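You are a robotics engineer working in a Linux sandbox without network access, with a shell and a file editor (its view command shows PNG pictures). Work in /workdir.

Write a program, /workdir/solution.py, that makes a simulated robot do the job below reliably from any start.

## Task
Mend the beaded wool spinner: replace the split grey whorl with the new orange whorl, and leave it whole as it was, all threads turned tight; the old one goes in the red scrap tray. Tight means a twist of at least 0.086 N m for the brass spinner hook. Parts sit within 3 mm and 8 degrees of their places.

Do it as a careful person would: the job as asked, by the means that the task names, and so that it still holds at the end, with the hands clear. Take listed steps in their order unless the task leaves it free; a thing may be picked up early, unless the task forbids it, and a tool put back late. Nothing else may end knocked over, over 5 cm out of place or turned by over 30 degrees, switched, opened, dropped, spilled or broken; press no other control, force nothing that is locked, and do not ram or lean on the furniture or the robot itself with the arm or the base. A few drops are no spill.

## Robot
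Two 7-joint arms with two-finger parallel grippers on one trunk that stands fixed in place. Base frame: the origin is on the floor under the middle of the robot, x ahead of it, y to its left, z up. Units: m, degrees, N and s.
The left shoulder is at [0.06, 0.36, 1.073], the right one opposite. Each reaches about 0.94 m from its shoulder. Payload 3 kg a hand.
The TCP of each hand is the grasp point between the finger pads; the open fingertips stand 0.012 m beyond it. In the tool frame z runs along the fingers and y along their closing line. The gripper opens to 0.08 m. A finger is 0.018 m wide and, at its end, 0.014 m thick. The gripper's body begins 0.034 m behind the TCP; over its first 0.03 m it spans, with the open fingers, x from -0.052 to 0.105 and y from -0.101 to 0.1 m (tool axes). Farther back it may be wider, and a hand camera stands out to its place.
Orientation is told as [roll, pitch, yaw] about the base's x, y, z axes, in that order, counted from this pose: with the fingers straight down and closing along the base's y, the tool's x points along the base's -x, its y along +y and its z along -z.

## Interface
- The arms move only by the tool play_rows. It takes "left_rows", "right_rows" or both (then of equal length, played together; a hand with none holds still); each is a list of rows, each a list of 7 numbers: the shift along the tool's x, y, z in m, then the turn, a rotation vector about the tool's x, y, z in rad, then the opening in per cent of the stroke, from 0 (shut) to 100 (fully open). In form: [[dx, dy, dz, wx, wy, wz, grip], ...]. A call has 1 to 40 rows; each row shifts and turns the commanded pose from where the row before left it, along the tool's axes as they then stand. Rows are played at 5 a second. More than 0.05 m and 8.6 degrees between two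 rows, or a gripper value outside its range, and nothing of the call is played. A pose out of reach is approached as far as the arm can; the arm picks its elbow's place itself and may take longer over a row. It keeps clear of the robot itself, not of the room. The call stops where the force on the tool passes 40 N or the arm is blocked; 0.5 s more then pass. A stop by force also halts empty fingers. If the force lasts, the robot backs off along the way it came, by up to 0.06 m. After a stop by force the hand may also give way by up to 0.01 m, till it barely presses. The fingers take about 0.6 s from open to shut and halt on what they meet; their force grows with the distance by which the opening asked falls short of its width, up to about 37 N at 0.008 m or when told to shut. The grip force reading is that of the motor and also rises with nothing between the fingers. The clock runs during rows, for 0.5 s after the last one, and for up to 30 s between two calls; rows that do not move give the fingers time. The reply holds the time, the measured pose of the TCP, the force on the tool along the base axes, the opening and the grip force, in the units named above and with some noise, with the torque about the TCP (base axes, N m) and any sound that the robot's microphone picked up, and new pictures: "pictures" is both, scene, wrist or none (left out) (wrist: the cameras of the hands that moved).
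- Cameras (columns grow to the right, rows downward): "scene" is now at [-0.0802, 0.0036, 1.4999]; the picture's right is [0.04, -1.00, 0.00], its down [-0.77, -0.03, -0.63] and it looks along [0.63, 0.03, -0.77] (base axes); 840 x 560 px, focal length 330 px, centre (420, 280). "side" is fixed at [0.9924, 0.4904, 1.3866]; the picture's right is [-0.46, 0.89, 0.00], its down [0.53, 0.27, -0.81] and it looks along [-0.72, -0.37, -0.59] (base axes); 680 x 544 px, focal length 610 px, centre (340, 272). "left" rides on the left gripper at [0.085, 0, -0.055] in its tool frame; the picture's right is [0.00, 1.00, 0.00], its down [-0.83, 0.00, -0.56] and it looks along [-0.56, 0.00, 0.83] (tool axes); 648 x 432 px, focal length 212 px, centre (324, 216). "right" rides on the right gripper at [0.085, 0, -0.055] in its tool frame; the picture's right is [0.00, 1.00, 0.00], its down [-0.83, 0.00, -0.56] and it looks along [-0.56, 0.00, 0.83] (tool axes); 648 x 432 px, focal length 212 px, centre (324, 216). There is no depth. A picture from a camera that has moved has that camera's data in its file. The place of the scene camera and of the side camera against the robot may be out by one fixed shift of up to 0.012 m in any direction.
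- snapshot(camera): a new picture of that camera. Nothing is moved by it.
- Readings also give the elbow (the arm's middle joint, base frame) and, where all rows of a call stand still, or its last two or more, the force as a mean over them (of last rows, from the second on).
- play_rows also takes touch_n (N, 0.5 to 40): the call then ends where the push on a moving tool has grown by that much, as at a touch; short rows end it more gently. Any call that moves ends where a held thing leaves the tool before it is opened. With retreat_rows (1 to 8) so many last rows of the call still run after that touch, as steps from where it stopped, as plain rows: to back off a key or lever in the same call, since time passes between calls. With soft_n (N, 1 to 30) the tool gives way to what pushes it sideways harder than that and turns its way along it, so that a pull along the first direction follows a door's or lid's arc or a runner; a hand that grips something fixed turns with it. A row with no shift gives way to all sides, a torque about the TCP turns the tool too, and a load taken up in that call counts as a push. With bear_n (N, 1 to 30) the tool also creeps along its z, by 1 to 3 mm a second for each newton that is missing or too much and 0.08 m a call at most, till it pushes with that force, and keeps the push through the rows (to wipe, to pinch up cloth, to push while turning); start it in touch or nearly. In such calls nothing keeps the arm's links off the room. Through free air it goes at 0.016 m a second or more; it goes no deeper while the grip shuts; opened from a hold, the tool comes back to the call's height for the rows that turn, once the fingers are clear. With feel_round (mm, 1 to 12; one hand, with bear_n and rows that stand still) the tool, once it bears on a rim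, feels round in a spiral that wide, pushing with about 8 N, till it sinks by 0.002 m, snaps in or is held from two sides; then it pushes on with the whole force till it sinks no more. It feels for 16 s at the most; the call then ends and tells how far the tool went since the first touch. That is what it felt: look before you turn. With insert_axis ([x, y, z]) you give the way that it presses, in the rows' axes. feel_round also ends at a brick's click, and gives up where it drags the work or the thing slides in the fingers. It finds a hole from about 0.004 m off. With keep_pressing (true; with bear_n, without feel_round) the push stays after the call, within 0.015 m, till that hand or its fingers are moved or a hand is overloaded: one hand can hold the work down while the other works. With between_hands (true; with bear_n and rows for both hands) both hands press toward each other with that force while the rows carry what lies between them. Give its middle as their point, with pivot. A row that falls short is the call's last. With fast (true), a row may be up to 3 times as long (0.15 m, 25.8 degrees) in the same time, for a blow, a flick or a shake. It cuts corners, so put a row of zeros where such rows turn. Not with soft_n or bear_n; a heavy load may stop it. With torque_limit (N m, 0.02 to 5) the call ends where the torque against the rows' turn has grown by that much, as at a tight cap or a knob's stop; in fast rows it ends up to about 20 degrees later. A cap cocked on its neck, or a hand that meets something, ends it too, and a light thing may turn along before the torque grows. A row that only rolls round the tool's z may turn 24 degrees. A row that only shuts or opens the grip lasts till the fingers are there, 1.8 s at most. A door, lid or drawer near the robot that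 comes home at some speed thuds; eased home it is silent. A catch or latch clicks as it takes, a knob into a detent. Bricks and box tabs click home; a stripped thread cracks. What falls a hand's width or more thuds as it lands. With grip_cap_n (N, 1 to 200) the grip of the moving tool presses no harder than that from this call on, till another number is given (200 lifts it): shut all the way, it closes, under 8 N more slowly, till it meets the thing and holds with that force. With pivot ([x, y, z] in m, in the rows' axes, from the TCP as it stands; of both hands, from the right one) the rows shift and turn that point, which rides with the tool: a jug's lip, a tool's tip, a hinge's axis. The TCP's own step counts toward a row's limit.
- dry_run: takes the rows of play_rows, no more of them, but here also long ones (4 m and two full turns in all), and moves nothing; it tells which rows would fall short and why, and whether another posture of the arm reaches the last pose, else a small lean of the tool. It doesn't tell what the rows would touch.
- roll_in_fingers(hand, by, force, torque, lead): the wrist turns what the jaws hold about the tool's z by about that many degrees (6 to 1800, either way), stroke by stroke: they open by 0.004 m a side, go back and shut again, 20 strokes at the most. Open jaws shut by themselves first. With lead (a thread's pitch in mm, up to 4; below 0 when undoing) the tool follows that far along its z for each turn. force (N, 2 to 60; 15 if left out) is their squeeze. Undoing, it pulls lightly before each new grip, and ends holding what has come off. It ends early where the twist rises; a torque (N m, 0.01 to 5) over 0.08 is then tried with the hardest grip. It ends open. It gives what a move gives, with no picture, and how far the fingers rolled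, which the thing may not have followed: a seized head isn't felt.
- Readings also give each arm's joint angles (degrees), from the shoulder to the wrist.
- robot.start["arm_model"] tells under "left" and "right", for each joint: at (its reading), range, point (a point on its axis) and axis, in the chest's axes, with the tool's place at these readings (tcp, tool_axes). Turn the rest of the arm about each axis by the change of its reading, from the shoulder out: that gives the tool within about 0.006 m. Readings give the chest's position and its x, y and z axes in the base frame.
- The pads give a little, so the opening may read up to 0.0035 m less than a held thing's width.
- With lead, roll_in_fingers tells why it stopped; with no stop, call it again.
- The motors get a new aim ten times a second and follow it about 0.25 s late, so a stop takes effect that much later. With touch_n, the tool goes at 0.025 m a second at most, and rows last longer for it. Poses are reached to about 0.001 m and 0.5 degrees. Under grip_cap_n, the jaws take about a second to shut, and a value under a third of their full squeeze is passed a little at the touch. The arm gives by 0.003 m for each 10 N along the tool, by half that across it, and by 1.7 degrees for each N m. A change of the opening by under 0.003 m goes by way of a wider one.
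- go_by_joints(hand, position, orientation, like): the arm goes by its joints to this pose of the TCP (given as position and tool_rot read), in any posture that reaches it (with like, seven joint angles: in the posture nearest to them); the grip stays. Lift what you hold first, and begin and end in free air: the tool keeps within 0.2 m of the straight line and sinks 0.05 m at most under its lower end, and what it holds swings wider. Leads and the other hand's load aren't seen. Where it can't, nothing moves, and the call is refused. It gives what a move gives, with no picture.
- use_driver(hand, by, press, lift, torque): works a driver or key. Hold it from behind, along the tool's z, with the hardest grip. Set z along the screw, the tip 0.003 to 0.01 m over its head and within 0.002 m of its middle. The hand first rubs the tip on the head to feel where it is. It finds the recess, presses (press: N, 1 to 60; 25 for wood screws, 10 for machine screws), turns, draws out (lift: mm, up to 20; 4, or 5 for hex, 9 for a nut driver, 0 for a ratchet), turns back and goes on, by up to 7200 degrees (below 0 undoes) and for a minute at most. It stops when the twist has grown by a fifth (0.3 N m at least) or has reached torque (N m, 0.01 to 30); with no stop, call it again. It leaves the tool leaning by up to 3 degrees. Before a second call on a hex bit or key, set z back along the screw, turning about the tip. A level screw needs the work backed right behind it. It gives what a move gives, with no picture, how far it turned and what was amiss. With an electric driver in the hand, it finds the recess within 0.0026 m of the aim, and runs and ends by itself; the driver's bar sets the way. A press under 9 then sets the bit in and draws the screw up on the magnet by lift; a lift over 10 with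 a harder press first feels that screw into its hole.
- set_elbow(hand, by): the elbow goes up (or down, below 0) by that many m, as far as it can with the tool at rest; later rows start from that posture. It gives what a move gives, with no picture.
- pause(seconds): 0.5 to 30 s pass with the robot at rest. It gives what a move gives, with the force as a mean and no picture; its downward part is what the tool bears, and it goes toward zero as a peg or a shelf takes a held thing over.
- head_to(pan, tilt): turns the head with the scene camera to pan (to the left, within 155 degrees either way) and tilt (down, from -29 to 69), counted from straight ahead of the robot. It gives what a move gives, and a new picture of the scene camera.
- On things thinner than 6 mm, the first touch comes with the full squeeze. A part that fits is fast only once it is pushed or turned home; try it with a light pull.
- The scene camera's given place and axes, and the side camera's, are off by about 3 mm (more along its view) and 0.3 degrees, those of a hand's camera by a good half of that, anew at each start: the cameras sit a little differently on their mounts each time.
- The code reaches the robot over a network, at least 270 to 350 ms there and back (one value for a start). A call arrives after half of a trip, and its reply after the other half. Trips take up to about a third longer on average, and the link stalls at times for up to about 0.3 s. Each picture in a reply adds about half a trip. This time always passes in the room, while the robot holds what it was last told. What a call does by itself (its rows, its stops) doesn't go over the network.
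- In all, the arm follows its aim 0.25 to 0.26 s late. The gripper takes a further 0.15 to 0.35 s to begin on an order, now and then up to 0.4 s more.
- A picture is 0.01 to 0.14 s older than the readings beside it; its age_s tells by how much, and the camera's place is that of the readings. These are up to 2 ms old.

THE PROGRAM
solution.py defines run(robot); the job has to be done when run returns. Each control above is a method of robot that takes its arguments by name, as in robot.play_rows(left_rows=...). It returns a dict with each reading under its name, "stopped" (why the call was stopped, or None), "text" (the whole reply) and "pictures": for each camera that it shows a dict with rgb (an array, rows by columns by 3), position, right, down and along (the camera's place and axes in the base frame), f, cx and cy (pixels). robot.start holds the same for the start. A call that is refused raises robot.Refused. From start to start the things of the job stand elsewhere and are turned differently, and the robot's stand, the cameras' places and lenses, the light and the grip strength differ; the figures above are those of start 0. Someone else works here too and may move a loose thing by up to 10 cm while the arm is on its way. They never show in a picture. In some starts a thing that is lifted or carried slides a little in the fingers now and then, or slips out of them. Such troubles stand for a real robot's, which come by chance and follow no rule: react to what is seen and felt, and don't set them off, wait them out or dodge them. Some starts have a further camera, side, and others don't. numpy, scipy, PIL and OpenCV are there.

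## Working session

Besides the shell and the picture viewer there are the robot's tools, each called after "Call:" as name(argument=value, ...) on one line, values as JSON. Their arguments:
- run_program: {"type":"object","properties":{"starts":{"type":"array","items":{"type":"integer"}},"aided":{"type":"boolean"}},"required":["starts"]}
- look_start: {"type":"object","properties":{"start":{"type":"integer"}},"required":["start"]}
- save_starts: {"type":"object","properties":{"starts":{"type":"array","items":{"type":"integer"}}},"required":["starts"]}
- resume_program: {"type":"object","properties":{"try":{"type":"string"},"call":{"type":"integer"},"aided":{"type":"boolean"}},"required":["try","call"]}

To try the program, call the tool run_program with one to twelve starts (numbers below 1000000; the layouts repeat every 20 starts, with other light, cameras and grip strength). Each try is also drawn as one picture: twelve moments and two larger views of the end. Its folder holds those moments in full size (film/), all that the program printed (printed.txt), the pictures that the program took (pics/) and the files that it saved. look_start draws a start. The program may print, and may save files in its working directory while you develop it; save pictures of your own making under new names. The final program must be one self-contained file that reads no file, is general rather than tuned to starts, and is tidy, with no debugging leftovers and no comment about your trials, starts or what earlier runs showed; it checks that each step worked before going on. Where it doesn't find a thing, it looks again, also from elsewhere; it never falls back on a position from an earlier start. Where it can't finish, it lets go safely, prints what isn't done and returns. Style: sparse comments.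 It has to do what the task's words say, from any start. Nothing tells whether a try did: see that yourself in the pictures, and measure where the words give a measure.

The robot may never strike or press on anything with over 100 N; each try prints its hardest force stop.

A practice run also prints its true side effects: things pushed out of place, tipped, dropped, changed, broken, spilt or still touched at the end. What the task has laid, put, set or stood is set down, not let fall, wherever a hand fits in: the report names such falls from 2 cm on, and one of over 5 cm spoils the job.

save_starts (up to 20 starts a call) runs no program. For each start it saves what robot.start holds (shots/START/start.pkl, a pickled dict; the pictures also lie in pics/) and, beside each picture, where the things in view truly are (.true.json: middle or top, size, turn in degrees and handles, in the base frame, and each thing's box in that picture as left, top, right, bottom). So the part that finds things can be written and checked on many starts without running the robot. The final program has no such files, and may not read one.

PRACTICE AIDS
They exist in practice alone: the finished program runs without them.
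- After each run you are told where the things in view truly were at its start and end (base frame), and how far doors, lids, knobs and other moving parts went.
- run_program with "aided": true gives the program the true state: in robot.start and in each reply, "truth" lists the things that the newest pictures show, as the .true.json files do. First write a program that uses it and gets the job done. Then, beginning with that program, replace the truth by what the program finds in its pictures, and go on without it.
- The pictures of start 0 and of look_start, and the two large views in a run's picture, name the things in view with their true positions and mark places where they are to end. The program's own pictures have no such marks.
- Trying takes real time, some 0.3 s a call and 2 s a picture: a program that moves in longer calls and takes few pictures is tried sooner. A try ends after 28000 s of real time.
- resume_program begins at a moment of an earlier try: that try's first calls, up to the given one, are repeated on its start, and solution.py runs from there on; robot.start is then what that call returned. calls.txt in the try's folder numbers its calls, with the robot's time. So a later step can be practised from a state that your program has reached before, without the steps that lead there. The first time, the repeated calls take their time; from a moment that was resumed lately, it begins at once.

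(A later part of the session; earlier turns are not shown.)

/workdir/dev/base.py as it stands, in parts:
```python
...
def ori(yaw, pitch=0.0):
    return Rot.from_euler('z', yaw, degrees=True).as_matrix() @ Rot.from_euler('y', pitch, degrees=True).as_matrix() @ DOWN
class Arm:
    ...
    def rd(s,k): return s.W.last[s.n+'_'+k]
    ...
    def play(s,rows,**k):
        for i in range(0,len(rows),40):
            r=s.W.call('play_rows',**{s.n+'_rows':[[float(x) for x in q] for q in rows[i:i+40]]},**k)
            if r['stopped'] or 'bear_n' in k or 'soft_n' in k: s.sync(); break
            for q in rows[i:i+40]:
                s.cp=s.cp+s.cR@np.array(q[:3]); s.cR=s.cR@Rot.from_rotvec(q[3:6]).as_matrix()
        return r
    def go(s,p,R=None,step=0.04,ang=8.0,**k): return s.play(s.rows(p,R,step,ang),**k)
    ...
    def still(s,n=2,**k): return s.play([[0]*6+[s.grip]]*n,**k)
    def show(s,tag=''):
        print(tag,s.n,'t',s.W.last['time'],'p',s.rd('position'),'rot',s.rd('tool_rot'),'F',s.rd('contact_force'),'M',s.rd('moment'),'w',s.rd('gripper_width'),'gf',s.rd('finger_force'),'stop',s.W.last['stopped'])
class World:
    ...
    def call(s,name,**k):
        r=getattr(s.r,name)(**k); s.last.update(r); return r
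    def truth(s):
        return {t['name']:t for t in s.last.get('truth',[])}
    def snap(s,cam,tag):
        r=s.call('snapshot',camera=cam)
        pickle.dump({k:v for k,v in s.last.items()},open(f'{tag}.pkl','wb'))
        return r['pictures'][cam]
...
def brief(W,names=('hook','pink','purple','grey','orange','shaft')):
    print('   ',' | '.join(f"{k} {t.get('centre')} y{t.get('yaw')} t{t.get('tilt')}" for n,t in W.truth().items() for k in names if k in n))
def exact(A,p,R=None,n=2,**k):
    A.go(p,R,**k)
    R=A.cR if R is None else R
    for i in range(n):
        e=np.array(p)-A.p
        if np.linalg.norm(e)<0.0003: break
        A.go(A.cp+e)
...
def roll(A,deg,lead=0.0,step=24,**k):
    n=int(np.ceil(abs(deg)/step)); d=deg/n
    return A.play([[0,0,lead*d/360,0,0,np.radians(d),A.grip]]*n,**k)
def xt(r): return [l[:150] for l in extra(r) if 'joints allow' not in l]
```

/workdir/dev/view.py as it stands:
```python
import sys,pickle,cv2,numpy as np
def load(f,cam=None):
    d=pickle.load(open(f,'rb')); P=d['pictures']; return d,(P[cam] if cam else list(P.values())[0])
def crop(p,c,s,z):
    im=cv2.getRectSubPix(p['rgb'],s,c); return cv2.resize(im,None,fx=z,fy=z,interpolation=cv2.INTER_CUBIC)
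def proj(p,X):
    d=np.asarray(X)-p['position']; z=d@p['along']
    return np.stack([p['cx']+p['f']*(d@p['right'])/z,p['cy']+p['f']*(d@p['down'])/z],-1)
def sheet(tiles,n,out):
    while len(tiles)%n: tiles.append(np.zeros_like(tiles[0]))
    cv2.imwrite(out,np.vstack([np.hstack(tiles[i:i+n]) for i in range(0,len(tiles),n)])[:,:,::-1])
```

Call:
resume_program(try="runs/012_start0", call=129, aided=true)

```text
start 0: the program ran to its end; ended at 312 s after 79 calls; force stops 0; side effects: sp shaft is still touched; sp hook is still touched; picture: runs/013_start0/film.png
truly, at the start (base frame, m): new orange whorl middle [0.488, 0.153, 0.755], turned 140.0 degrees; purple spinner bead middle [0.532, 0.112, 0.884], turned -135.0 degrees; pink spinner bead middle [0.532, 0.112, 0.898], turned -135.0 degrees; brass spinner hook middle [0.532, 0.112, 0.92], turned -135.0 degrees; split grey whorl middle [0.532, 0.112, 0.87], turned -135.0 degrees; red scrap tray inside top [0.625, 0.163, 0.752], turned -135.0 degrees; spinner shaft middle [0.532, 0.112, 0.83], turned -135.0 degrees; brown mending board middle [0.535, 0.115, 0.766], turned -135.0 degrees
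truly, at the end (base frame, m): new orange whorl middle [0.488, 0.152, 0.755], turned 140.0 degrees; purple spinner bead middle [0.533, 0.112, 0.884], turned -133.0 degrees; pink spinner bead middle [0.533, 0.112, 0.898], turned -133.0 degrees; brass spinner hook middle [0.533, 0.11, 0.932], turned -78.0 degrees; split grey whorl middle [0.533, 0.112, 0.87], turned -133.0 degrees; red scrap tray inside top [0.626, 0.162, 0.752], turned -135.0 degrees; spinner shaft middle [0.532, 0.112, 0.83], turned -134.0 degrees; brown mending board middle [0.536, 0.115, 0.766], turned -135.0 degrees; red scrap tray middle [0.626, 0.162, 0.759], turned -135.0 degrees; yellow beaded t-shirt middle [0.813, 0.379, 0.762], its own corners (two of the hem, then the upper outer ends) [[0.741, 0.386, 0.756], [0.765, 0.407, 0.741], [0.795, 0.356, 0.741], [0.848, 0.49, 0.741]], the middle of its top edge [0.848, 0.366, 0.744], 23% lying open
0 0 [0.5337, 0.1122, 0.9269] [-0.25, 0.29, 0.49] [0.5327, 0.1124, 0.8301] 
    pink [0.533, 0.112, 0.898] y-133.0 t0 | hook [0.534, 0.114, 0.927] y-78.0 t1
1 0 [0.534, 0.1131, 0.927] [-0.11, -0.13, 0.21] [0.5324, 0.1124, 0.8301] 
    pink [0.532, 0.112, 0.898] y-133.0 t0 | hook [0.534, 0.115, 0.927] y-78.0 t1
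2 0 [0.5344, 0.1121, 0.9269] [-0.02, -0.01, 0.53] [0.5323, 0.1124, 0.8301] 
    pink [0.532, 0.112, 0.898] y-133.0 t0 | hook [0.534, 0.114, 0.927] y-78.0 t1
3 0 [0.5361, 0.112, 0.927] [-0.03, -0.09, 0.39] [0.5323, 0.1125, 0.8301] 
    pink [0.532, 0.112, 0.898] y-133.0 t0 | hook [0.536, 0.114, 0.927] y-78.0 t1
-1 0 [0.5322, 0.1116, 0.9269] [0.15, -0.37, -0.15] [0.5324, 0.1127, 0.83] 
    pink [0.533, 0.112, 0.898] y-133.0 t1 | hook [0.532, 0.113, 0.927] y-78.0 t1
-2 0 [0.5311, 0.1124, 0.9271] [-0.1, 0.15, 0.24] [0.5326, 0.1126, 0.8298] 
    pink [0.533, 0.111, 0.898] y-133.0 t1 | hook [0.531, 0.114, 0.927] y-78.0 t1
-3 0 [0.5297, 0.1129, 0.9269] [-0.16, 0.11, 0.21] [0.5325, 0.1126, 0.8298] 
    pink [0.533, 0.111, 0.898] y-133.0 t1 | hook [0.53, 0.114, 0.927] y-78.0 t1
0 1 [0.5337, 0.1135, 0.927] [-0.11, -0.25, 0.21] [0.5324, 0.1126, 0.8298] 
    pink [0.533, 0.111, 0.898] y-133.0 t1 | hook [0.534, 0.115, 0.927] y-78.0 t1
0 -1 [0.532, 0.1119, 0.9255] [-0.18, -0.18, 0.15] [0.5322, 0.1132, 0.83] 
    pink [0.533, 0.112, 0.898] y-133.0 t1 | hook [0.532, 0.113, 0.926] y-78.0 t1
0 2 [0.5335, 0.1143, 0.9272] [0.19, -0.09, -0.19] [0.5322, 0.1132, 0.83] 
    pink [0.533, 0.112, 0.898] y-133.0 t1 | hook [0.533, 0.115, 0.927] y-78.0 t1
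0 -2 [0.5332, 0.1091, 0.9273] [-0.21, -0.12, 0.11] [0.5322, 0.1132, 0.83] 
    pink [0.533, 0.112, 0.898] y-133.0 t1 | hook [0.533, 0.11, 0.927] y-78.0 t1
```

```bash
cd /workdir; cat > dev/e13.py <<'E'
def run(robot):
    W=World(robot); A=W.L
    A.go([0.55,0.15,1.05],ori(-90)); A.go([0.55,0.15,1.0])
    def log(t): print(t,((A.p-A.cp)*1e3).round(1),A.rd('tool_rot'))
    log('start')
    for ax,name in ((0,'x'),(1,'y'),(2,'z')):
        for d in [0.3]*6+[-0.3]*8+[1,1,-1,-1,3,-3]:
            v=np.zeros(3); v[ax]=d*1e-3; A.go(A.cp+v); log(f'{name} {d}')
    A.still(10); log('still')
    W.call('pause',seconds=5); log('pause')
E
cat dev/base.py dev/e13.py > solution.py
```

```text
(no output)
```

Call:
run_program(starts=[0], aided=true)

```text
start 0: the program ran to its end; ended at 78 s after 64 calls; force stops 0; side effects: none; picture: runs/014_start0/film.png
truly, at the start (base frame, m): new orange whorl middle [0.488, 0.153, 0.755], turned 140.0 degrees; purple spinner bead middle [0.532, 0.112, 0.884], turned -135.0 degrees; pink spinner bead middle [0.532, 0.112, 0.898], turned -135.0 degrees; brass spinner hook middle [0.532, 0.112, 0.92], turned -135.0 degrees; split grey whorl middle [0.532, 0.112, 0.87], turned -135.0 degrees; red scrap tray inside top [0.625, 0.163, 0.752], turned -135.0 degrees; spinner shaft middle [0.532, 0.112, 0.83], turned -135.0 degrees; brown mending board middle [0.535, 0.115, 0.766], turned -135.0 degrees
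truly, at the end (base frame, m): new orange whorl middle [0.488, 0.153, 0.755], turned 140.0 degrees; purple spinner bead middle [0.532, 0.112, 0.884], turned -135.0 degrees; pink spinner bead middle [0.532, 0.112, 0.898], turned -135.0 degrees; brass spinner hook middle [0.532, 0.112, 0.92], turned -135.0 degrees; split grey whorl middle [0.532, 0.112, 0.87], turned -135.0 degrees; red scrap tray inside top [0.625, 0.163, 0.752], turned -135.0 degrees; spinner shaft middle [0.532, 0.112, 0.83], turned -135.0 degrees; brown mending board middle [0.535, 0.115, 0.766], turned -135.0 degrees; red scrap tray middle [0.625, 0.163, 0.759], turned -135.0 degrees; yellow beaded t-shirt middle [0.813, 0.379, 0.762], its own corners (two of the hem, then the upper outer ends) [[0.741, 0.386, 0.756], [0.765, 0.407, 0.741], [0.795, 0.356, 0.741], [0.848, 0.49, 0.741]], the middle of its top edge [0.848, 0.366, 0.744], 23% lying open
-89.9]
x 0.3 [ 1.  -0.9 -0.4] [0.0, 0.1, -89.9]
x 0.3 [ 1.5 -0.6  0.5] [0.0, 0.1, -89.9]
x 0.3 [0.3 0.3 0.3] [0.0, 0.1, -89.9]
x 0.3 [0.1 0.2 0.3] [0.0, 0.1, -89.9]
x 0.3 [ 0.8  0.4 -0.5] [0.0, 0.1, -89.9]
x -0.3 [-0.1  0.2 -0.5] [0.0, 0.1, -89.9]
x -0.3 [ 0.3  0.2 -0.5] [0.0, 0.1, -89.9]
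x -0.3 [-0.3  0.1 -0.7] [0.0, 0.1, -89.9]
x -0.3 [ 0.1  0.2 -0.6] [0.0, 0.1, -89.9]
x -0.3 [ 0.4  0.1 -0.6] [0.0, 0.1, -89.9]
x -0.3 [-0.4  0.  -0.6] [0.0, 0.1, -89.9]
x -0.3 [ 0.2  0.2 -0.7] [0.0, 0.1, -89.9]
x -0.3 [ 0.5  0.2 -0.7] [0.0, 0.1, -89.9]
x 1 [ 1.3  0.4 -0.4] [0.0, 0.1, -89.9]
x 1 [ 1.   0.3 -1.7] [0.0, 0.1, -89.9]
x -1 [ 1.2  0.2 -1.4] [0.0, 0.1, -89.9]
x -1 [ 0.3  0.3 -1.8] [0.0, 0.1, -89.9]
x 3 [ 0.8 -0.1 -1.1] [0.0, 0.1, -89.9]
x -3 [ 1.   0.  -1.5] [0.0, 0.1, -89.9]
y 0.3 [-0.1 -0.1 -1.3] [0.0, 0.1, -89.9]
y 0.3 [-0.2  0.6 -1.5] [0.0, 0.1, -89.9]
y 0.3 [-0.2  0.3 -1.5] [0.0, 0.1, -89.9]
y 0.3 [-0.2  0.  -1.5] [0.0, 0.1, -89.9]
y 0.3 [ 0.1 -0.3 -0.4] [0.0, 0.1, -89.9]
y 0.3 [ 0.1  0.6 -0.7] [0.0, 0.1, -89.9]
y -0.3 [ 0.1 -0.4 -0.4] [0.0, 0.1, -89.9]
y -0.3 [ 1.1 -0.1 -0.2] [0.0, 0.1, -89.9]
y -0.3 [ 1.1  0.1 -0.3] [0.0, 0.1, -89.9]
y -0.3 [ 1.1  0.4 -0.3] [0.0, 0.1, -89.9]
y -0.3 [ 1.  -0.4 -0.4] [0.0, 0.1, -89.9]
y -0.3 [-0.   0.  -0.4] [0.0, 0.1, -89.9]
y -0.3 [-0.   0.3 -0.3] [0.0, 0.1, -89.9]
y -0.3 [-0.   0.6 -0.3] [0.0, 0.1, -89.9]
y 1 [ 1.2 -0.3 -0.2] [0.0, 0.1, -89.9]
y 1 [ 1.   0.  -0.5] [0.0, 0.1, -89.9]
y -1 [ 0.7  0.  -0.6] [0.0, 0.1, -89.9]
y -1 [-0.1  0.3 -0.6] [0.0, 0.1, -89.9]
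y 3 [ 1.4  0.7 -0.5] [-0.1, 0.1, -89.9]
y -3 [ 0.9  1.  -0.4] [0.0, 0.1, -89.9]
z 0.3 [ 0.9  1.1 -0.8] [0.0, 0.1, -89.9]
z 0.3 [ 0.9  1.1 -1.1] [0.0, 0.1, -89.9]
z 0.3 [-0.1  0.1 -0.5] [0.0, 0.1, -89.9]
z 0.3 [-0.1  0.1 -0.8] [0.0, 0.1, -89.9]
z 0.3 [-1.3  0.  -1.1] [0.0, 0.1, -89.9]
z 0.3 [-1.2 -0.1 -1.3] [0.0, 0.1, -89.9]
z -0.3 [-1.2 -0.1 -1. ] [0.0, 0.1, -89.9]
z -0.3 [-1.2 -0.1 -0.7] [0.0, 0.1, -89.9]
z -0.3 [-1.3  0.2 -1.5] [0.0, 0.1, -89.9]
z -0.3 [-1.3  0.2 -1.1] [0.0, 0.1, -89.9]
z -0.3 [-1.3  0.2 -0.8] [0.0, 0.1, -89.9]
z -0.3 [-0.1  0.  -0.6] [0.0, 0.1, -89.9]
z -0.3 [-0.2  0.  -0.3] [0.0, 0.1, -89.9]
z -0.3 [-0.1  0.  -1. ] [0.0, 0.1, -89.9]
z 1 [-0.   0.2 -0.9] [0.0, 0.1, -89.9]
z 1 [-0.1  0.1 -0.9] [0.0, 0.1, -89.9]
z -1 [-0.  -0.9 -1. ] [0.0, 0.1, -89.9]
z -1 [-1.4  0.3 -0.1] [0.0, 0.1, -89.9]
z 3 [-0.1 -1.   0.6] [0.0, 0.1, -89.9]
z -3 [-0.3  0.5 -0.6] [0.0, 0.1, -89.9]
still [-0.3  0.4 -0.5] [0.0, 0.1, -89.9]
pause [-0.3  0.4 -0.5] [0.0, 0.1, -89.9]
```

```bash
cd /workdir; cat > dev/e14.py <<'E'
def run(robot):
    W=World(robot); A=W.L; B=W.R
    A.grip=0; B.grip=0
    c=np.array([0.5325,0.1105])
    roll(A,160)
    R=ori(-90)
    for k,(dx,dy) in enumerate([(2,0),(-2,1),(0,-2.5),(1,1.5)]):
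        A.go([c[0]+dx*1e-3,c[1]+dy*1e-3,0.931],R,step=0.002)
        exact(A,[c[0]+dx*1e-3,c[1]+dy*1e-3,0.929],R,step=0.01)
        t=W.last['time']
        r=A.play([[0]*6+[0]]*3,bear_n=4,feel_round=4); A.show('feel'); print(xt(r),W.last['time']-t)
        W.snap('right','t%d'%k); B.show(); brief(W,('hook','pink'))
        if k<3: A.go(A.cp+[0,0,0.005],step=0.002)
    r=roll(A,100,0.001,step=8,bear_n=3,torque_limit=0.08); A.show('turn'); print(xt(r)); W.snap('right','g0'); brief(W,('hook','pink'))
    r=A.go(A.cp+[0,0,0.003],step=0.001); A.still(3); A.show('pull'); W.snap('right','g1'); brief(W,('hook','pink'))
E
cat dev/base.py dev/e14.py > solution.py
```

```text
(no output)
```

Call:
resume_program(try="runs/012_start0", call=129, aided=true)

```text
start 0: the program ran to its end; ended at 304 s after 33 calls; force stops 0; side effects: sp shaft is still touched; sp hook is still touched; picture: runs/015_start0/film.png
truly, at the start (base frame, m): new orange whorl middle [0.488, 0.153, 0.755], turned 140.0 degrees; purple spinner bead middle [0.532, 0.112, 0.884], turned -135.0 degrees; pink spinner bead middle [0.532, 0.112, 0.898], turned -135.0 degrees; brass spinner hook middle [0.532, 0.112, 0.92], turned -135.0 degrees; split grey whorl middle [0.532, 0.112, 0.87], turned -135.0 degrees; red scrap tray inside top [0.625, 0.163, 0.752], turned -135.0 degrees; spinner shaft middle [0.532, 0.112, 0.83], turned -135.0 degrees; brown mending board middle [0.535, 0.115, 0.766], turned -135.0 degrees
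truly, at the end (base frame, m): new orange whorl middle [0.487, 0.153, 0.755], turned 140.0 degrees; purple spinner bead middle [0.53, 0.109, 0.884], turned -130.0 degrees; pink spinner bead middle [0.53, 0.109, 0.898], turned -131.0 degrees; brass spinner hook middle [0.535, 0.114, 0.93], turned -176.0 degrees; split grey whorl middle [0.53, 0.11, 0.87], turned -130.0 degrees; red scrap tray inside top [0.624, 0.164, 0.752], turned -135.0 degrees; spinner shaft middle [0.53, 0.111, 0.83], turned -130.0 degrees; brown mending board middle [0.534, 0.116, 0.766], turned -135.0 degrees; red scrap tray middle [0.624, 0.164, 0.759], turned -135.0 degrees; yellow beaded t-shirt middle [0.813, 0.379, 0.762], its own corners (two of the hem, then the upper outer ends) [[0.741, 0.386, 0.756], [0.765, 0.407, 0.741], [0.795, 0.356, 0.741], [0.848, 0.49, 0.741]], the middle of its top edge [0.848, 0.366, 0.744], 23% lying open
feel left t 221.4 p [0.5282, 0.1106, 0.9249] rot [0.4, -0.3, -89.4] F [0.3, 0.7, 0.7] M [0.03, 0.0, 0.03] w 0.0172 gf 17.5 stop stopped in row 3 (left hand): it sank and bears again, or is held from two sides; the commanded pose is now the measured one
['the left tool went since the first touch: [-0.0056, 0.0001, -0.0007]', 'stopped in row 3 (left hand): it sank and bears again, or is held from two sides; the commanded pose is now the measured one'] 7.599999999999994
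 right t 221.4 p [0.5304, 0.1129, 0.83] rot [86.1, 89.0, -3.7] F [0.3, -0.5, -0.3] M [0.08, -0.18, -0.02] w 0.0079 gf 37.4 stop None
    pink [0.528, 0.112, 0.898] y-131.0 t1 | hook [0.528, 0.112, 0.926] y-76.0 t2
feel left t 245.6 p [0.5306, 0.1134, 0.9231] rot [0.2, 0.0, -89.6] F [-0.9, -0.8, 4.0] M [0.09, -0.03, 0.03] w 0.0172 gf 18.2 stop None
['the left tool went since the first touch: [-0.0007, 0.0018, -0.0032]'] 17.69999999999999
 right t 245.6 p [0.5309, 0.1141, 0.8298] rot [100.1, 89.6, 10.2] F [1.0, 2.7, -0.1] M [0.16, 0.15, -0.01] w 0.0076 gf 36.9 stop None
    pink [0.531, 0.114, 0.898] y-129.0 t1 | hook [0.531, 0.114, 0.926] y-75.0 t1
feel left t 270.9 p [0.527, 0.1073, 0.9219] rot [0.1, -0.1, -90.0] F [4.3, 2.1, 3.6] M [0.02, -0.17, -0.04] w 0.0172 gf 18.4 stop None
['the left tool went since the first touch: [-0.0053, -0.0004, -0.0026]'] 17.99999999999997
 right t 270.9 p [0.5292, 0.1124, 0.8298] rot [75.8, 88.9, -14.0] F [-2.8, -3.6, 0.5] M [-0.03, -0.22, -0.02] w 0.0075 gf 37.4 stop None
    pink [0.527, 0.108, 0.898] y-130.0 t2 | hook [0.527, 0.108, 0.926] y-75.0 t2
feel left t 296.2 p [0.5323, 0.1134, 0.9237] rot [-0.1, 0.0, -89.7] F [0.4, -0.8, 3.5] M [-0.02, 0.02, -0.02] w 0.0172 gf 17.7 stop None
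['the left tool went since the first touch: [-0.0008, 0.0007, -0.0003]'] 18.099999999999966
 right t 296.2 p [0.5301, 0.1132, 0.8299] rot [54.3, 89.4, -35.6] F [-2.7, -0.6, -0.9] M [-0.08, 0.11, 0.0] w 0.0077 gf 36.6 stop None
    pink [0.53, 0.109, 0.898] y-131.0 t1 | hook [0.533, 0.115, 0.927] y-76.0 t1
turn left t 300.1 p [0.5336, 0.1143, 0.9236] rot [-0.1, -0.3, 170.4] F [0.1, -0.6, 3.4] M [-0.02, 0.01, 0.0] w 0.0172 gf 17.9 stop None
[]
    pink [0.529, 0.109, 0.898] y-131.0 t1 | hook [0.535, 0.114, 0.927] y-176.0 t2
pull left t 303.8 p [0.5329, 0.1145, 0.9258] rot [-0.1, -0.3, 170.3] F [0.3, -0.2, -0.3] M [0.01, 0.04, -0.05] w 0.0172 gf 17.9 stop None
    pink [0.53, 0.109, 0.898] y-131.0 t1 | hook [0.534, 0.114, 0.93] y-176.0 t2
```

```bash
cd /workdir; cat > dev/e15.py <<'E'
def run(robot):
    W=World(robot); A=W.L; B=W.R
    T=W.truth(); c=np.array(T['pink spinner bead']['centre'])
    B.go([0.35,-0.33,1.15])
    az=np.degrees(np.arctan2(c[1]-0.36,c[0]-0.06))
    u=np.array([np.cos(np.radians(az)),np.sin(np.radians(az)),0])
    k=0
    def shot(p,R):
        nonlocal k
        r=A.go(p,R); 
        if xt(r): print(k,xt(r))
        W.snap('left','v%d'%k); k+=1
    shot(c+[0,0,0.16]-0.04*u,ori(az))
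    shot(c+[0,0,0.08],ori(az+70))
    shot(c+[0,0,0.035],ori(az+70))
    shot(c+[0,0,0.035],ori(az-20))
    shot(c+[0,0,0.035],ori(az-110))
    shot(c+[0,0,0.035],ori(az-190))
    shot(c+[0,0,0.16]-0.04*u,ori(az-190))
    A.go(c+[0,0,0.10],ori(az))
    shot(c+[0,0,0.05],ori(az,-20))
    shot(c+[0,0,0.04]-0.01*u,ori(az,25))
    A.go(c+[0,0,0.15],ori(az))
    for n in ('new orange whorl','red scrap tray inside'):
        t=T.get(n)
        if t:
            p=np.array(t.get('centre',t.get('top'))); p[2]=0.762
            rows=A.rows(p,None,step=1)
            r=robot.dry_run(left_rows=[[float(x) for x in q] for q in rows]); print(n,np.hypot(p[0]-0.06,p[1]-0.36).round(3),r['text'][:300],[q for q in r if not q.startswith(('left_','right_'))])
E
cat dev/base.py dev/e15.py > solution.py
```

```text
(no output)
```

Call:
run_program(starts=[0,4,7,8,12,15,18,19], aided=true)

```text
start 0: the program ran to its end; ended at 35 s after 23 calls; force stops 0; side effects: none; picture: runs/016_start0/film.png
truly, at the start (base frame, m): new orange whorl middle [0.488, 0.153, 0.755], turned 140.0 degrees; purple spinner bead middle [0.532, 0.112, 0.884], turned -135.0 degrees; pink spinner bead middle [0.532, 0.112, 0.898], turned -135.0 degrees; brass spinner hook middle [0.532, 0.112, 0.92], turned -135.0 degrees; split grey whorl middle [0.532, 0.112, 0.87], turned -135.0 degrees; red scrap tray inside top [0.625, 0.163, 0.752], turned -135.0 degrees; spinner shaft middle [0.532, 0.112, 0.83], turned -135.0 degrees; brown mending board middle [0.535, 0.115, 0.766], turned -135.0 degrees
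truly, at the end (base frame, m): new orange whorl middle [0.488, 0.153, 0.755], turned 140.0 degrees; purple spinner bead middle [0.532, 0.112, 0.884], turned -135.0 degrees; pink spinner bead middle [0.532, 0.112, 0.898], turned -135.0 degrees; brass spinner hook middle [0.532, 0.112, 0.92], turned -135.0 degrees; split grey whorl middle [0.532, 0.112, 0.87], turned -135.0 degrees; red scrap tray inside top [0.625, 0.163, 0.752], turned -135.0 degrees; spinner shaft middle [0.532, 0.112, 0.83], turned -135.0 degrees; brown mending board middle [0.535, 0.115, 0.766], turned -135.0 degrees; red scrap tray middle [0.625, 0.163, 0.759], turned -135.0 degrees
8 ['left hand out of reach, approached as far as the arm can: row 4 (row 4: joint 2, 7 at its end (1 is at the shoulder); short by 0.003 m and 8.0 degrees']
new orange whorl 0.475 every row is in reach ['stopped', 'text', 'every row is in reach', 'truth', 'pictures']
red scrap tray inside 0.598 every row is in reach ['stopped', 'text', 'every row is in reach', 'truth', 'pictures']

start 4: the program ran to its end; ended at 33 s after 23 calls; force stops 0; side effects: none; picture: runs/016_start4/film.png
truly, at the start (base frame, m): new orange whorl middle [0.557, -0.097, 0.756], turned -91.0 degrees; purple spinner bead middle [0.567, 0.006, 0.884], turned -135.0 degrees; pink spinner bead middle [0.567, 0.006, 0.898], turned -135.0 degrees; brass spinner hook middle [0.567, 0.006, 0.92], turned -135.0 degrees; split grey whorl middle [0.567, 0.006, 0.87], turned -135.0 degrees; red scrap tray inside top [0.66, 0.057, 0.752], turned -135.0 degrees; spinner shaft middle [0.567, 0.006, 0.83], turned -135.0 degrees; brown mending board middle [0.571, 0.009, 0.766], turned -135.0 degrees; red scrap tray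 middle [0.66, 0.057, 0.759], turned -135.0 degrees
truly, at the end (base frame, m): new orange whorl middle [0.557, -0.097, 0.756], turned -91.0 degrees; purple spinner bead middle [0.567, 0.006, 0.884], turned -135.0 degrees; pink spinner bead middle [0.567, 0.006, 0.898], turned -135.0 degrees; brass spinner hook middle [0.567, 0.006, 0.92], turned -135.0 degrees; split grey whorl middle [0.567, 0.006, 0.87], turned -135.0 degrees; red scrap tray inside top [0.66, 0.057, 0.752], turned -135.0 degrees; spinner shaft middle [0.567, 0.006, 0.83], turned -135.0 degrees; brown mending board middle [0.571, 0.009, 0.766], turned -135.0 degrees; red scrap tray middle [0.66, 0.057, 0.759], turned -135.0 degrees
8 ['left hand out of reach, approached as far as the arm can: row 4 (row 4: joint 2, 7 at its end (1 is at the shoulder); short by 0.001 m and 3.0 degrees']
new orange whorl 0.675 left hand would fall short: row 1 (row 1: joint 7 at its end (1 is at the shoulder); short by 0.278 m and 0.0 degrees; another posture of the arm reaches the last pose) ['stopped', 'text', 'left hand would fall short', 'truth', 'pictures']
red scrap tray inside 0.672 every row is in reach ['stopped', 'text', 'every row is in reach', 'truth', 'pictures']

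start 7: the program ran to its end; ended at 32 s after 23 calls; force stops 0; side effects: none; picture: runs/016_start7/film.png
truly, at the start (base frame, m): new orange whorl middle [0.602, -0.012, 0.755], turned 56.0 degrees; purple spinner bead middle [0.673, -0.03, 0.884], turned -135.0 degrees; pink spinner bead middle [0.673, -0.03, 0.898], turned -135.0 degrees; brass spinner hook middle [0.673, -0.03, 0.92], turned -135.0 degrees; split grey whorl middle [0.673, -0.03, 0.87], turned -135.0 degrees; red scrap tray inside top [0.767, 0.021, 0.752], turned -135.0 degrees; spinner shaft middle [0.673, -0.03, 0.83], turned -135.0 degrees; brown mending board middle [0.677, -0.026, 0.766], turned -135.0 degrees
truly, at the end (base frame, m): new orange whorl middle [0.602, -0.012, 0.755], turned 56.0 degrees; purple spinner bead middle [0.673, -0.03, 0.884], turned -135.0 degrees; pink spinner bead middle [0.673, -0.03, 0.898], turned -135.0 degrees; brass spinner hook middle [0.673, -0.03, 0.92], turned -135.0 degrees; split grey whorl middle [0.673, -0.03, 0.87], turned -135.0 degrees; red scrap tray inside top [0.767, 0.021, 0.752], turned -135.0 degrees; spinner shaft middle [0.673, -0.03, 0.83], turned -135.0 degrees; brown mending board middle [0.677, -0.026, 0.766], turned -135.0 degrees; red scrap tray middle [0.767, 0.021, 0.759], turned -135.0 degrees
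7 ['left hand out of reach, approached as far as the arm can: row 1 (row 1: joint 7 at its end (1 is at the shoulder); short by 0.007 m and 3.0 degrees)']
8 ['left hand out of reach, approached as far as the arm can: row 6 (row 6: joint 2, 7 at its end (1 is at the shoulder); short by 0.003 m and 8.0 degrees']
new orange whorl 0.657 left hand would fall short: row 1 (row 1: joint 7 at its end (1 is at the shoulder); short by 0.056 m and 0.0 degrees; another posture of the arm reaches the last pose) ['stopped', 'text', 'left hand would fall short', 'truth', 'pictures']
red scrap tray inside 0.784 every row is in reach ['stopped', 'text', 'every row is in reach', 'truth', 'pictures']

start 8: the program ran to its end; ended at 33 s after 23 calls; force stops 0; side effects: none; picture: runs/016_start8/film.png
truly, at the start (base frame, m): new orange whorl middle [0.548, -0.005, 0.755], turned 150.0 degrees; purple spinner bead middle [0.602, -0.03, 0.884], turned -135.0 degrees; pink spinner bead middle [0.602, -0.03, 0.898], turned -135.0 degrees; brass spinner hook middle [0.602, -0.03, 0.92], turned -135.0 degrees; split grey whorl middle [0.602, -0.03, 0.87], turned -135.0 degrees; red scrap tray inside top [0.668, 0.034, 0.752], turned -41.0 degrees; spinner shaft middle [0.602, -0.03, 0.83], turned -135.0 degrees; red scrap tray middle [0.668, 0.034, 0.759], turned -41.0 degrees
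truly, at the end (base frame, m): new orange whorl middle [0.548, -0.005, 0.755], turned 150.0 degrees; purple spinner bead middle [0.602, -0.03, 0.884], turned -135.0 degrees; pink spinner bead middle [0.602, -0.03, 0.898], turned -135.0 degrees; brass spinner hook middle [0.602, -0.03, 0.92], turned -135.0 degrees; split grey whorl middle [0.602, -0.03, 0.87], turned -135.0 degrees; red scrap tray inside top [0.668, 0.034, 0.752], turned -41.0 degrees; spinner shaft middle [0.602, -0.03, 0.83], turned -135.0 degrees; brown mending board middle [0.606, -0.026, 0.766], turned -135.0 degrees; red scrap tray middle [0.668, 0.034, 0.759], turned -41.0 degrees
8 ['left hand out of reach, approached as far as the arm can: row 6 (row 6: joint 2, 7 at its end (1 is at the shoulder); short by 0.002 m and 7.0 degrees']
new orange whorl 0.609 every row is in reach ['stopped', 'text', 'every row is in reach', 'truth', 'pictures']
red scrap tray inside 0.69 every row is in reach ['stopped', 'text', 'every row is in reach', 'truth', 'pictures']

start 12: the program ran to its end; ended at 31 s after 23 calls; force stops 0; side effects: none; picture: runs/016_start12/film.png
truly, at the start (base frame, m): new orange whorl middle [0.525, -0.099, 0.755], turned 40.0 degrees; purple spinner bead middle [0.638, -0.065, 0.884], turned -135.0 degrees; pink spinner bead middle [0.638, -0.065, 0.898], turned -135.0 degrees; brass spinner hook middle [0.638, -0.065, 0.92], turned -135.0 degrees; split grey whorl middle [0.638, -0.065, 0.87], turned -135.0 degrees; red scrap tray inside top [0.611, -0.146, 0.752], turned -139.0 degrees; spinner shaft middle [0.638, -0.065, 0.83], turned -135.0 degrees; red scrap tray middle [0.611, -0.146, 0.759], turned -139.0 degrees
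truly, at the end (base frame, m): new orange whorl middle [0.525, -0.099, 0.755], turned 40.0 degrees; purple spinner bead middle [0.638, -0.065, 0.884], turned -135.0 degrees; pink spinner bead middle [0.638, -0.065, 0.898], turned -135.0 degrees; brass spinner hook middle [0.638, -0.065, 0.92], turned -135.0 degrees; split grey whorl middle [0.638, -0.065, 0.87], turned -135.0 degrees; red scrap tray inside top [0.611, -0.146, 0.752], turned -139.0 degrees; spinner shaft middle [0.638, -0.065, 0.83], turned -135.0 degrees; brown mending board middle [0.641, -0.062, 0.766], turned -135.0 degrees; red scrap tray middle [0.611, -0.146, 0.759], turned -139.0 degrees
7 ['left hand out of reach, approached as far as the arm can: row 1 (row 1: joint 7 at its end (1 is at the shoulder); short by 0.007 m and 3.0 degrees)']
8 ['left hand out of reach, approached as far as the arm can: row 5 (row 5: joint 2, 7 at its end (1 is at the shoulder); short by 0.002 m and 3.0 degrees']
new orange whorl 0.653 left hand would fall short: row 1 (row 1: joint 7 at its end (1 is at the shoulder); short by 0.297 m and 0.0 degrees; another posture of the arm reaches the last pose) ['stopped', 'text', 'left hand would fall short', 'truth', 'pictures']
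red scrap tray inside 0.748 left hand would fall short: row 1 (row 1: joint 7 at its end (1 is at the shoulder); short by 0.283 m and 0.0 degrees; another posture of the arm reaches the last pose) ['stopped', 'text', 'left hand would fall short', 'truth', 'pictures']

start 15: the program ran to its end; ended at 34 s after 23 calls; force stops 0; side effects: none; picture: runs/016_start15/film.png
truly, at the start (base frame, m): new orange whorl middle [0.45, 0.039, 0.755], turned -4.0 degrees; purple spinner bead middle [0.567, 0.076, 0.884], turned -135.0 degrees; pink spinner bead middle [0.567, 0.076, 0.898], turned -135.0 degrees; brass spinner hook middle [0.567, 0.076, 0.92], turned -135.0 degrees; split grey whorl middle [0.567, 0.076, 0.87], turned -135.0 degrees; red scrap tray inside top [0.648, 0.107, 0.752], turned 50.0 degrees; spinner shaft middle [0.567, 0.076, 0.83], turned -135.0 degrees; yellow beaded t-shirt middle [0.848, 0.344, 0.762], its own corners (two of the hem, then the upper outer ends) [[0.776, 0.351, 0.756], [0.801, 0.371, 0.741], [0.83, 0.321, 0.741], [0.883, 0.454, 0.741]], the middle of its top edge [0.884, 0.33, 0.744], 23% lying open; red scrap tray middle [0.648, 0.107, 0.759], turned 50.0 degrees
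truly, at the end (base frame, m): new orange whorl middle [0.45, 0.039, 0.755], turned -4.0 degrees; purple spinner bead middle [0.567, 0.076, 0.884], turned -135.0 degrees; pink spinner bead middle [0.567, 0.076, 0.898], turned -135.0 degrees; brass spinner hook middle [0.567, 0.076, 0.92], turned -135.0 degrees; split grey whorl middle [0.567, 0.076, 0.87], turned -135.0 degrees; red scrap tray inside top [0.648, 0.107, 0.752], turned 50.0 degrees; spinner shaft middle [0.567, 0.076, 0.83], turned -135.0 degrees; brown mending board middle [0.571, 0.08, 0.766], turned -135.0 degrees; red scrap tray middle [0.648, 0.107, 0.759], turned 50.0 degrees
8 ['left hand out of reach, approached as far as the arm can: row 4 (row 4: joint 2, 7 at its end (1 is at the shoulder); short by 0.002 m and 7.0 degrees']
new orange whorl 0.505 left hand would fall short: row 1 (row 1: joint 7 at its end (1 is at the shoulder); short by 0.135 m and 1.0 degrees; another posture of the arm reaches the last pose) ['stopped', 'text', 'left hand would fall short', 'truth', 'pictures']
red scrap tray inside 0.64 every row is in reach ['stopped', 'text', 'every row is in reach', 'truth', 'pictures']

start 18: the program ran to its end; ended at 36 s after 23 calls; force stops 0; side effects: none; picture: runs/016_start18/film.png
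truly, at the start (base frame, m): new orange whorl middle [0.688, -0.031, 0.755], turned 82.0 degrees; purple spinner bead middle [0.747, -0.045, 0.884], turned -90.0 degrees; pink spinner bead middle [0.747, -0.045, 0.898], turned -90.0 degrees; brass spinner hook middle [0.747, -0.045, 0.92], turned -90.0 degrees; split grey whorl middle [0.747, -0.045, 0.87], turned -90.0 degrees; red scrap tray inside top [0.777, 0.057, 0.752], turned -90.0 degrees; spinner shaft middle [0.747, -0.045, 0.83], turned -90.0 degrees; brown mending board middle [0.747, -0.04, 0.766], turned -90.0 degrees
truly, at the end (base frame, m): new orange whorl middle [0.688, -0.031, 0.755], turned 82.0 degrees; purple spinner bead middle [0.747, -0.045, 0.884], turned -90.0 degrees; pink spinner bead middle [0.747, -0.045, 0.898], turned -90.0 degrees; brass spinner hook middle [0.747, -0.045, 0.92], turned -90.0 degrees; split grey whorl middle [0.747, -0.045, 0.87], turned -90.0 degrees; red scrap tray inside top [0.777, 0.057, 0.752], turned -90.0 degrees; spinner shaft middle [0.747, -0.045, 0.83], turned -90.0 degrees; red scrap tray middle [0.777, 0.057, 0.759], turned -90.0 degrees; brown mending board middle [0.747, -0.04, 0.766], turned -90.0 degrees
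7 ['left hand out of reach, approached as far as the arm can: row 1 (row 1: joint 7 at its end (1 is at the shoulder); short by 0.015 m and 6.0 degrees)']
new orange whorl 0.74 left hand would fall short: row 1 (row 1: joint 7 at its end (1 is at the shoulder); short by 0.071 m and 0.0 degrees; no clear posture reaches the last pose from here; it does with the tool turned by [-17.0, -24.0, 7.0] degrees about the base axes) ['stopped', 'text', 'left hand would fall short', 'truth', 'pictures']
red scrap tray inside 0.778 every row is in reach ['stopped', 'text', 'every row is in reach', 'truth', 'pictures']

start 19: the program ran to its end; ended at 33 s after 23 calls; force stops 0; side effects: none; picture: runs/016_start19/film.png
truly, at the start (base frame, m): new orange whorl middle [0.645, -0.164, 0.747], turned -82.0 degrees; purple spinner bead middle [0.638, 0.006, 0.884], turned -135.0 degrees; pink spinner bead middle [0.638, 0.006, 0.898], turned -135.0 degrees; brass spinner hook middle [0.638, 0.006, 0.92], turned -135.0 degrees; split grey whorl middle [0.638, 0.006, 0.87], turned -135.0 degrees; red scrap tray inside top [0.674, 0.094, 0.752], turned 125.0 degrees; spinner shaft middle [0.638, 0.006, 0.83], turned -135.0 degrees; red scrap tray middle [0.674, 0.094, 0.759], turned 125.0 degrees
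truly, at the end (base frame, m): new orange whorl middle [0.645, -0.164, 0.747], turned -82.0 degrees; purple spinner bead middle [0.638, 0.006, 0.884], turned -135.0 degrees; pink spinner bead middle [0.638, 0.006, 0.898], turned -135.0 degrees; brass spinner hook middle [0.638, 0.006, 0.92], turned -135.0 degrees; split grey whorl middle [0.638, 0.006, 0.87], turned -135.0 degrees; red scrap tray inside top [0.674, 0.094, 0.752], turned 125.0 degrees; spinner shaft middle [0.638, 0.006, 0.83], turned -135.0 degrees; brown mending board middle [0.641, 0.009, 0.766], turned -135.0 degrees; red scrap tray middle [0.674, 0.094, 0.759], turned 125.0 degrees
8 ['left hand out of reach, approached as far as the arm can: row 6 (row 6: joint 2, 7 at its end (1 is at the shoulder); short by 0.003 m and 8.0 degrees']
new orange whorl 0.785 left hand would fall short: row 1 (row 1: joint 7 at its end (1 is at the shoulder); short by 0.332 m and 0.0 degrees; another posture of the arm reaches the last pose) ['stopped', 'text', 'left hand would fall short', 'truth', 'pictures']
red scrap tray inside 0.669 every row is in reach ['stopped', 'text', 'every row is in reach', 'truth', 'pictures']
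```

```bash
cd /workdir; python3 -c "
import sys; sys.path.insert(0,'dev')
from view import *
T=[]
for s in [4,8,12,15,18,19]:
  for a in ['v0','v6']:
    d,p=load(f'runs/016_start{s}/{a}.pkl'); T.append(p['rgb'][:330,64:584])
sheet(T,3,'pics/v.png')
"
```

```text
(no output)
```

View /workdir/pics/v.png

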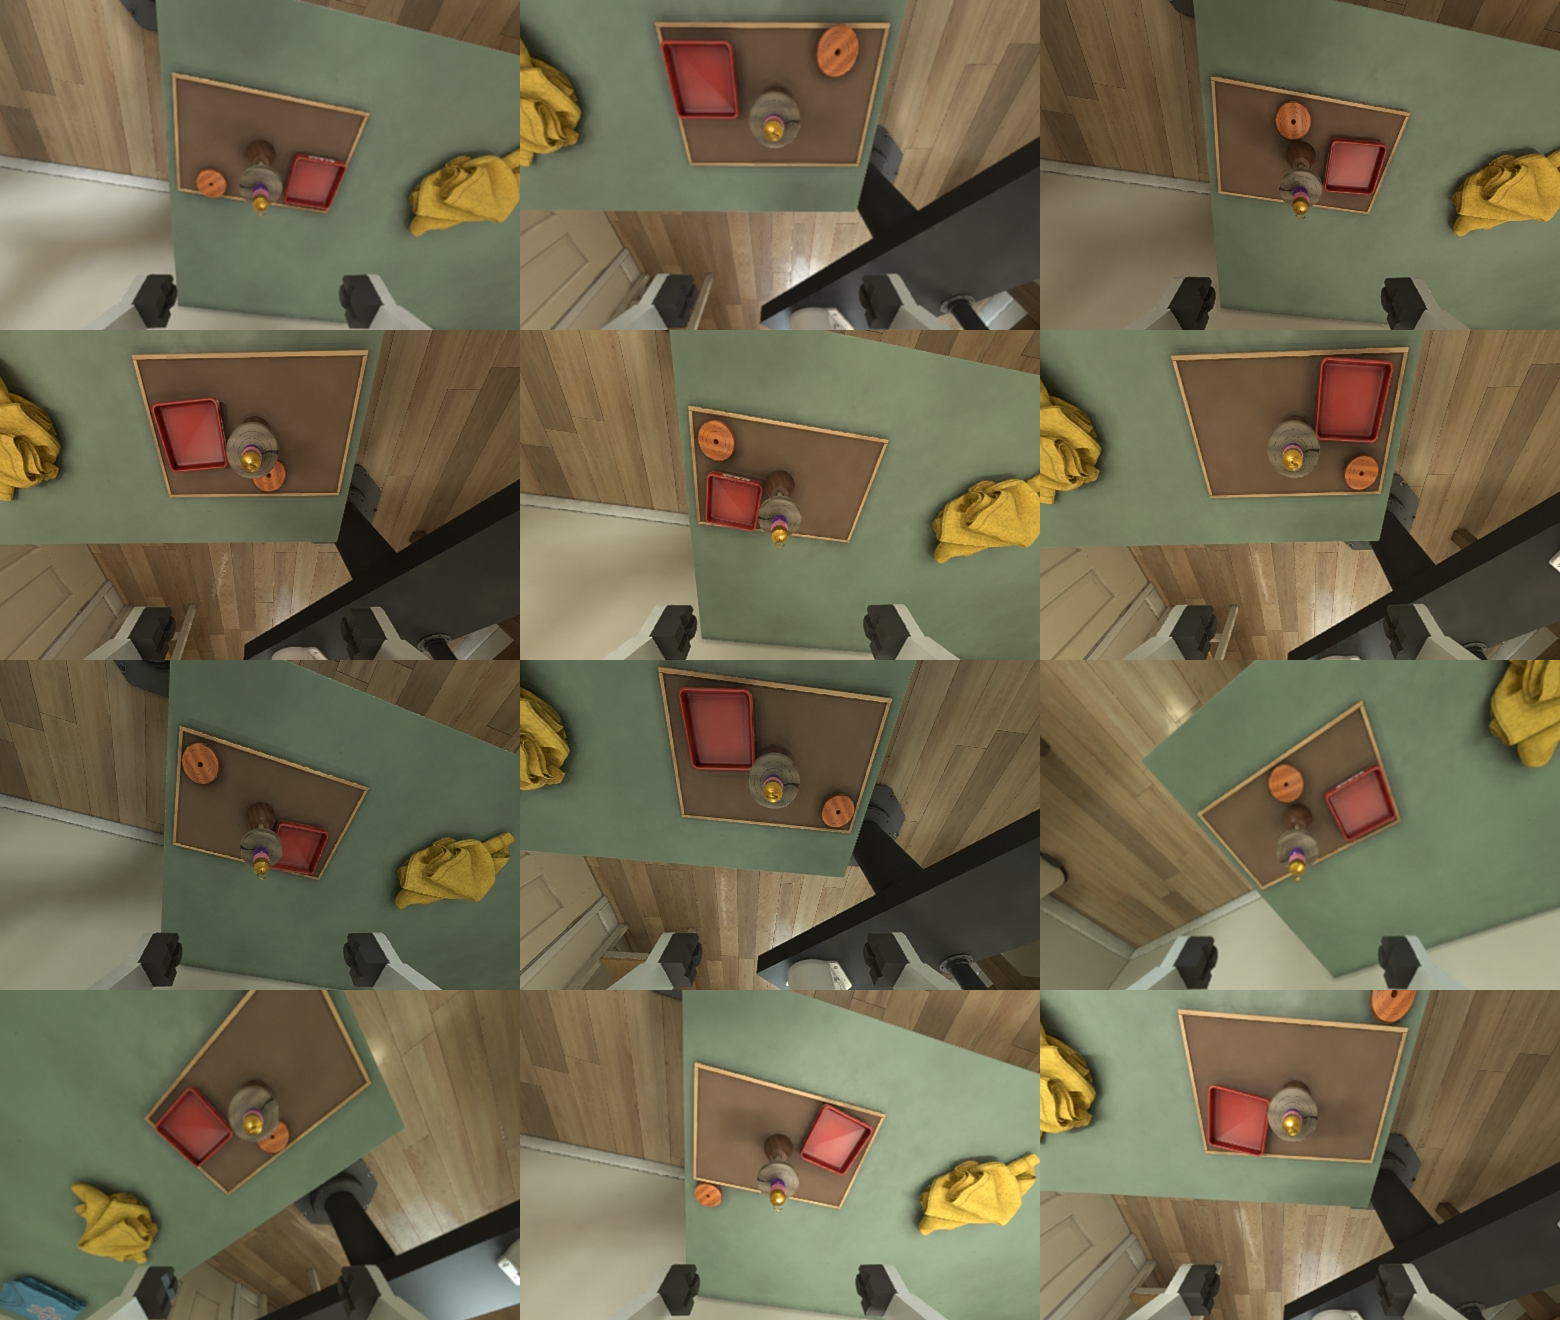

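```bash
cd /workdir; cat > dev/stats.py <<'E'
import sys,glob,json; sys.path.insert(0,'dev')
from view import *
np.set_printoptions(suppress=True,precision=2,linewidth=200)
def hsv(p): return cv2.cvtColor(p['rgb'].astype(np.float32)/255,cv2.COLOR_RGB2HSV)
out={}
def add(k,p,X,r=1):
    u=proj(p,X); H=hsv(p); x,y=int(round(u[0]-.5)),int(round(u[1]-.5))
    if r<x<H.shape[1]-r and r<y<H.shape[0]-r:
        q=H[y-r:y+r+1,x-r:x+r+1].reshape(-1,3).copy(); q[:,0]=(q[:,0]+180)%360-180
        out.setdefault(k,[]).append(np.median(q,0))
def samples(tag,p,T,r):
    for n,t in T.items():
        c=np.array(t.get('centre',t.get('top'))); d=p['position']-c; d[2]=0; d/=np.linalg.norm(d); e=np.array([-d[1],d[0],0])
        if 'bead' in n or 'hook' in n:
            add((tag,n),p,c+d*0.009-[0,0,0.008 if 'hook' in n else 0],r)
        elif 'whorl' in n: add((tag,n),p,c+e*0.017+[0,0,.007],r); add((tag,n),p,c+d*0.017+[0,0,.007],r)
        elif 'inside' in n: add((tag,n),p,c+e*0.02,r);add((tag,n),p,c-e*0.02,r)
for i in range(20):
    s=pickle.load(open(f'shots/{i}/start.pkl','rb'))
    for cam in ('scene','left','right'):
        T={t['name']:t for t in json.load(open(f'shots/{i}/pics/000_{cam}.true.json'))['things']}
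        samples('scene' if cam=='scene' else 'far',s['pictures'][cam],T,0)
for f in glob.glob('runs/016_*/v[2-5].pkl'):
    d,p=load(f); samples('near',p,{t['name']:t for t in d['truth']},1)
for k,v in sorted(out.items()):
    v=np.array(v); print(k,len(v),*[np.percentile(v[:,j],[2,15,50,85,98]) for j in range(3)])
E
python3 dev/stats.py
```

```text
('far', 'brass spinner hook') 40 [27.32 35.5  38.15 39.87 41.84] [0.65 0.79 0.84 0.91 0.99] [0.26 0.3  0.38 0.43 0.58]
('far', 'new orange whorl') 80 [20.55 21.59 22.91 24.43 35.39] [0.42 0.62 0.69 0.73 0.78] [0.4  0.51 0.65 0.73 0.85]
('far', 'pink spinner bead') 40 [-28.05  -7.72  -0.95   2.32   4.53] [0.32 0.39 0.42 0.47 0.5 ] [0.38 0.47 0.54 0.63 0.7 ]
('far', 'purple spinner bead') 40 [-83.61 -80.54 -68.33 -44.07  -2.57] [0.18 0.34 0.5  0.55 0.59] [0.13 0.17 0.23 0.28 0.33]
('far', 'red scrap tray inside') 80 [ 5.15  5.68  6.76  9.07 39.17] [0.29 0.55 0.67 0.74 0.78] [0.26 0.43 0.58 0.7  0.8 ]
('far', 'split grey whorl') 80 [31.28 32.84 36.   38.92 41.79] [0.27 0.29 0.34 0.39 0.46] [0.24 0.28 0.37 0.47 0.56]
('far', 'yellow beaded t-shirt') 6 [40.62 41.08 41.75 44.71 44.73] [0.69 0.71 0.72 0.76 0.77] [0.37 0.45 0.59 0.69 0.78]
('near', 'brass spinner hook') 32 [35.6  37.37 39.1  41.27 41.98] [0.78 0.81 0.83 0.87 0.9 ] [0.27 0.31 0.35 0.41 0.45]
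('near', 'new orange whorl') 64 [21.12 22.22 23.38 29.31 40.17] [0.33 0.51 0.69 0.71 0.74] [0.33 0.45 0.58 0.7  0.83]
('near', 'pink spinner bead') 32 [-5.25 -3.04 -0.97  2.22  2.82] [0.4  0.42 0.44 0.46 0.48] [0.43 0.47 0.54 0.66 0.71]
('near', 'purple spinner bead') 32 [-85.19 -80.35 -76.08 -71.84 -61.  ] [0.47 0.53 0.58 0.61 0.62] [0.14 0.18 0.23 0.29 0.33]
('near', 'red scrap tray inside') 64 [-68.28   5.45   6.94   9.22  39.96] [0.31 0.41 0.61 0.69 0.74] [0.25 0.39 0.54 0.66 0.83]
('near', 'split grey whorl') 64 [32.47 34.62 36.77 41.17 42.76] [0.29 0.31 0.34 0.38 0.43] [0.21 0.27 0.33 0.4  0.52]
('near', 'yellow beaded t-shirt') 9 [38.26 39.18 40.41 42.25 44.16] [0.73 0.82 0.89 0.93 0.94] [0.32 0.33 0.35 0.4  0.47]
('scene', 'brass spinner hook') 20 [13.11 23.61 36.68 42.59 54.87] [0.31 0.46 0.7  0.88 0.93] [0.31 0.32 0.41 0.61 0.82]
('scene', 'new orange whorl') 40 [20.28 21.78 22.56 24.47 25.56] [0.53 0.61 0.65 0.72 0.76] [0.5  0.55 0.62 0.73 0.84]
('scene', 'pink spinner bead') 20 [-60.91 -36.54  -3.02  12.64  28.87] [0.31 0.36 0.4  0.5  0.61] [0.15 0.28 0.52 0.65 0.77]
('scene', 'purple spinner bead') 20 [-84.9  -77.01 -63.16  14.26  30.51] [0.18 0.21 0.43 0.5  0.57] [0.15 0.18 0.24 0.37 0.61]
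('scene', 'red scrap tray inside') 40 [ 5.17  5.56  6.6  14.35 37.08] [0.35 0.58 0.66 0.7  0.78] [0.31 0.4  0.53 0.66 0.71]
('scene', 'split grey whorl') 40 [-18.16  30.8   34.7   40.84  48.81] [0.22 0.25 0.3  0.4  0.45] [0.25 0.32 0.37 0.44 0.53]
('scene', 'yellow beaded t-shirt') 3 [43.64 43.67 43.76 45.69 46.41] [0.64 0.65 0.68 0.69 0.69] [0.49 0.56 0.74 0.78 0.8 ]
```

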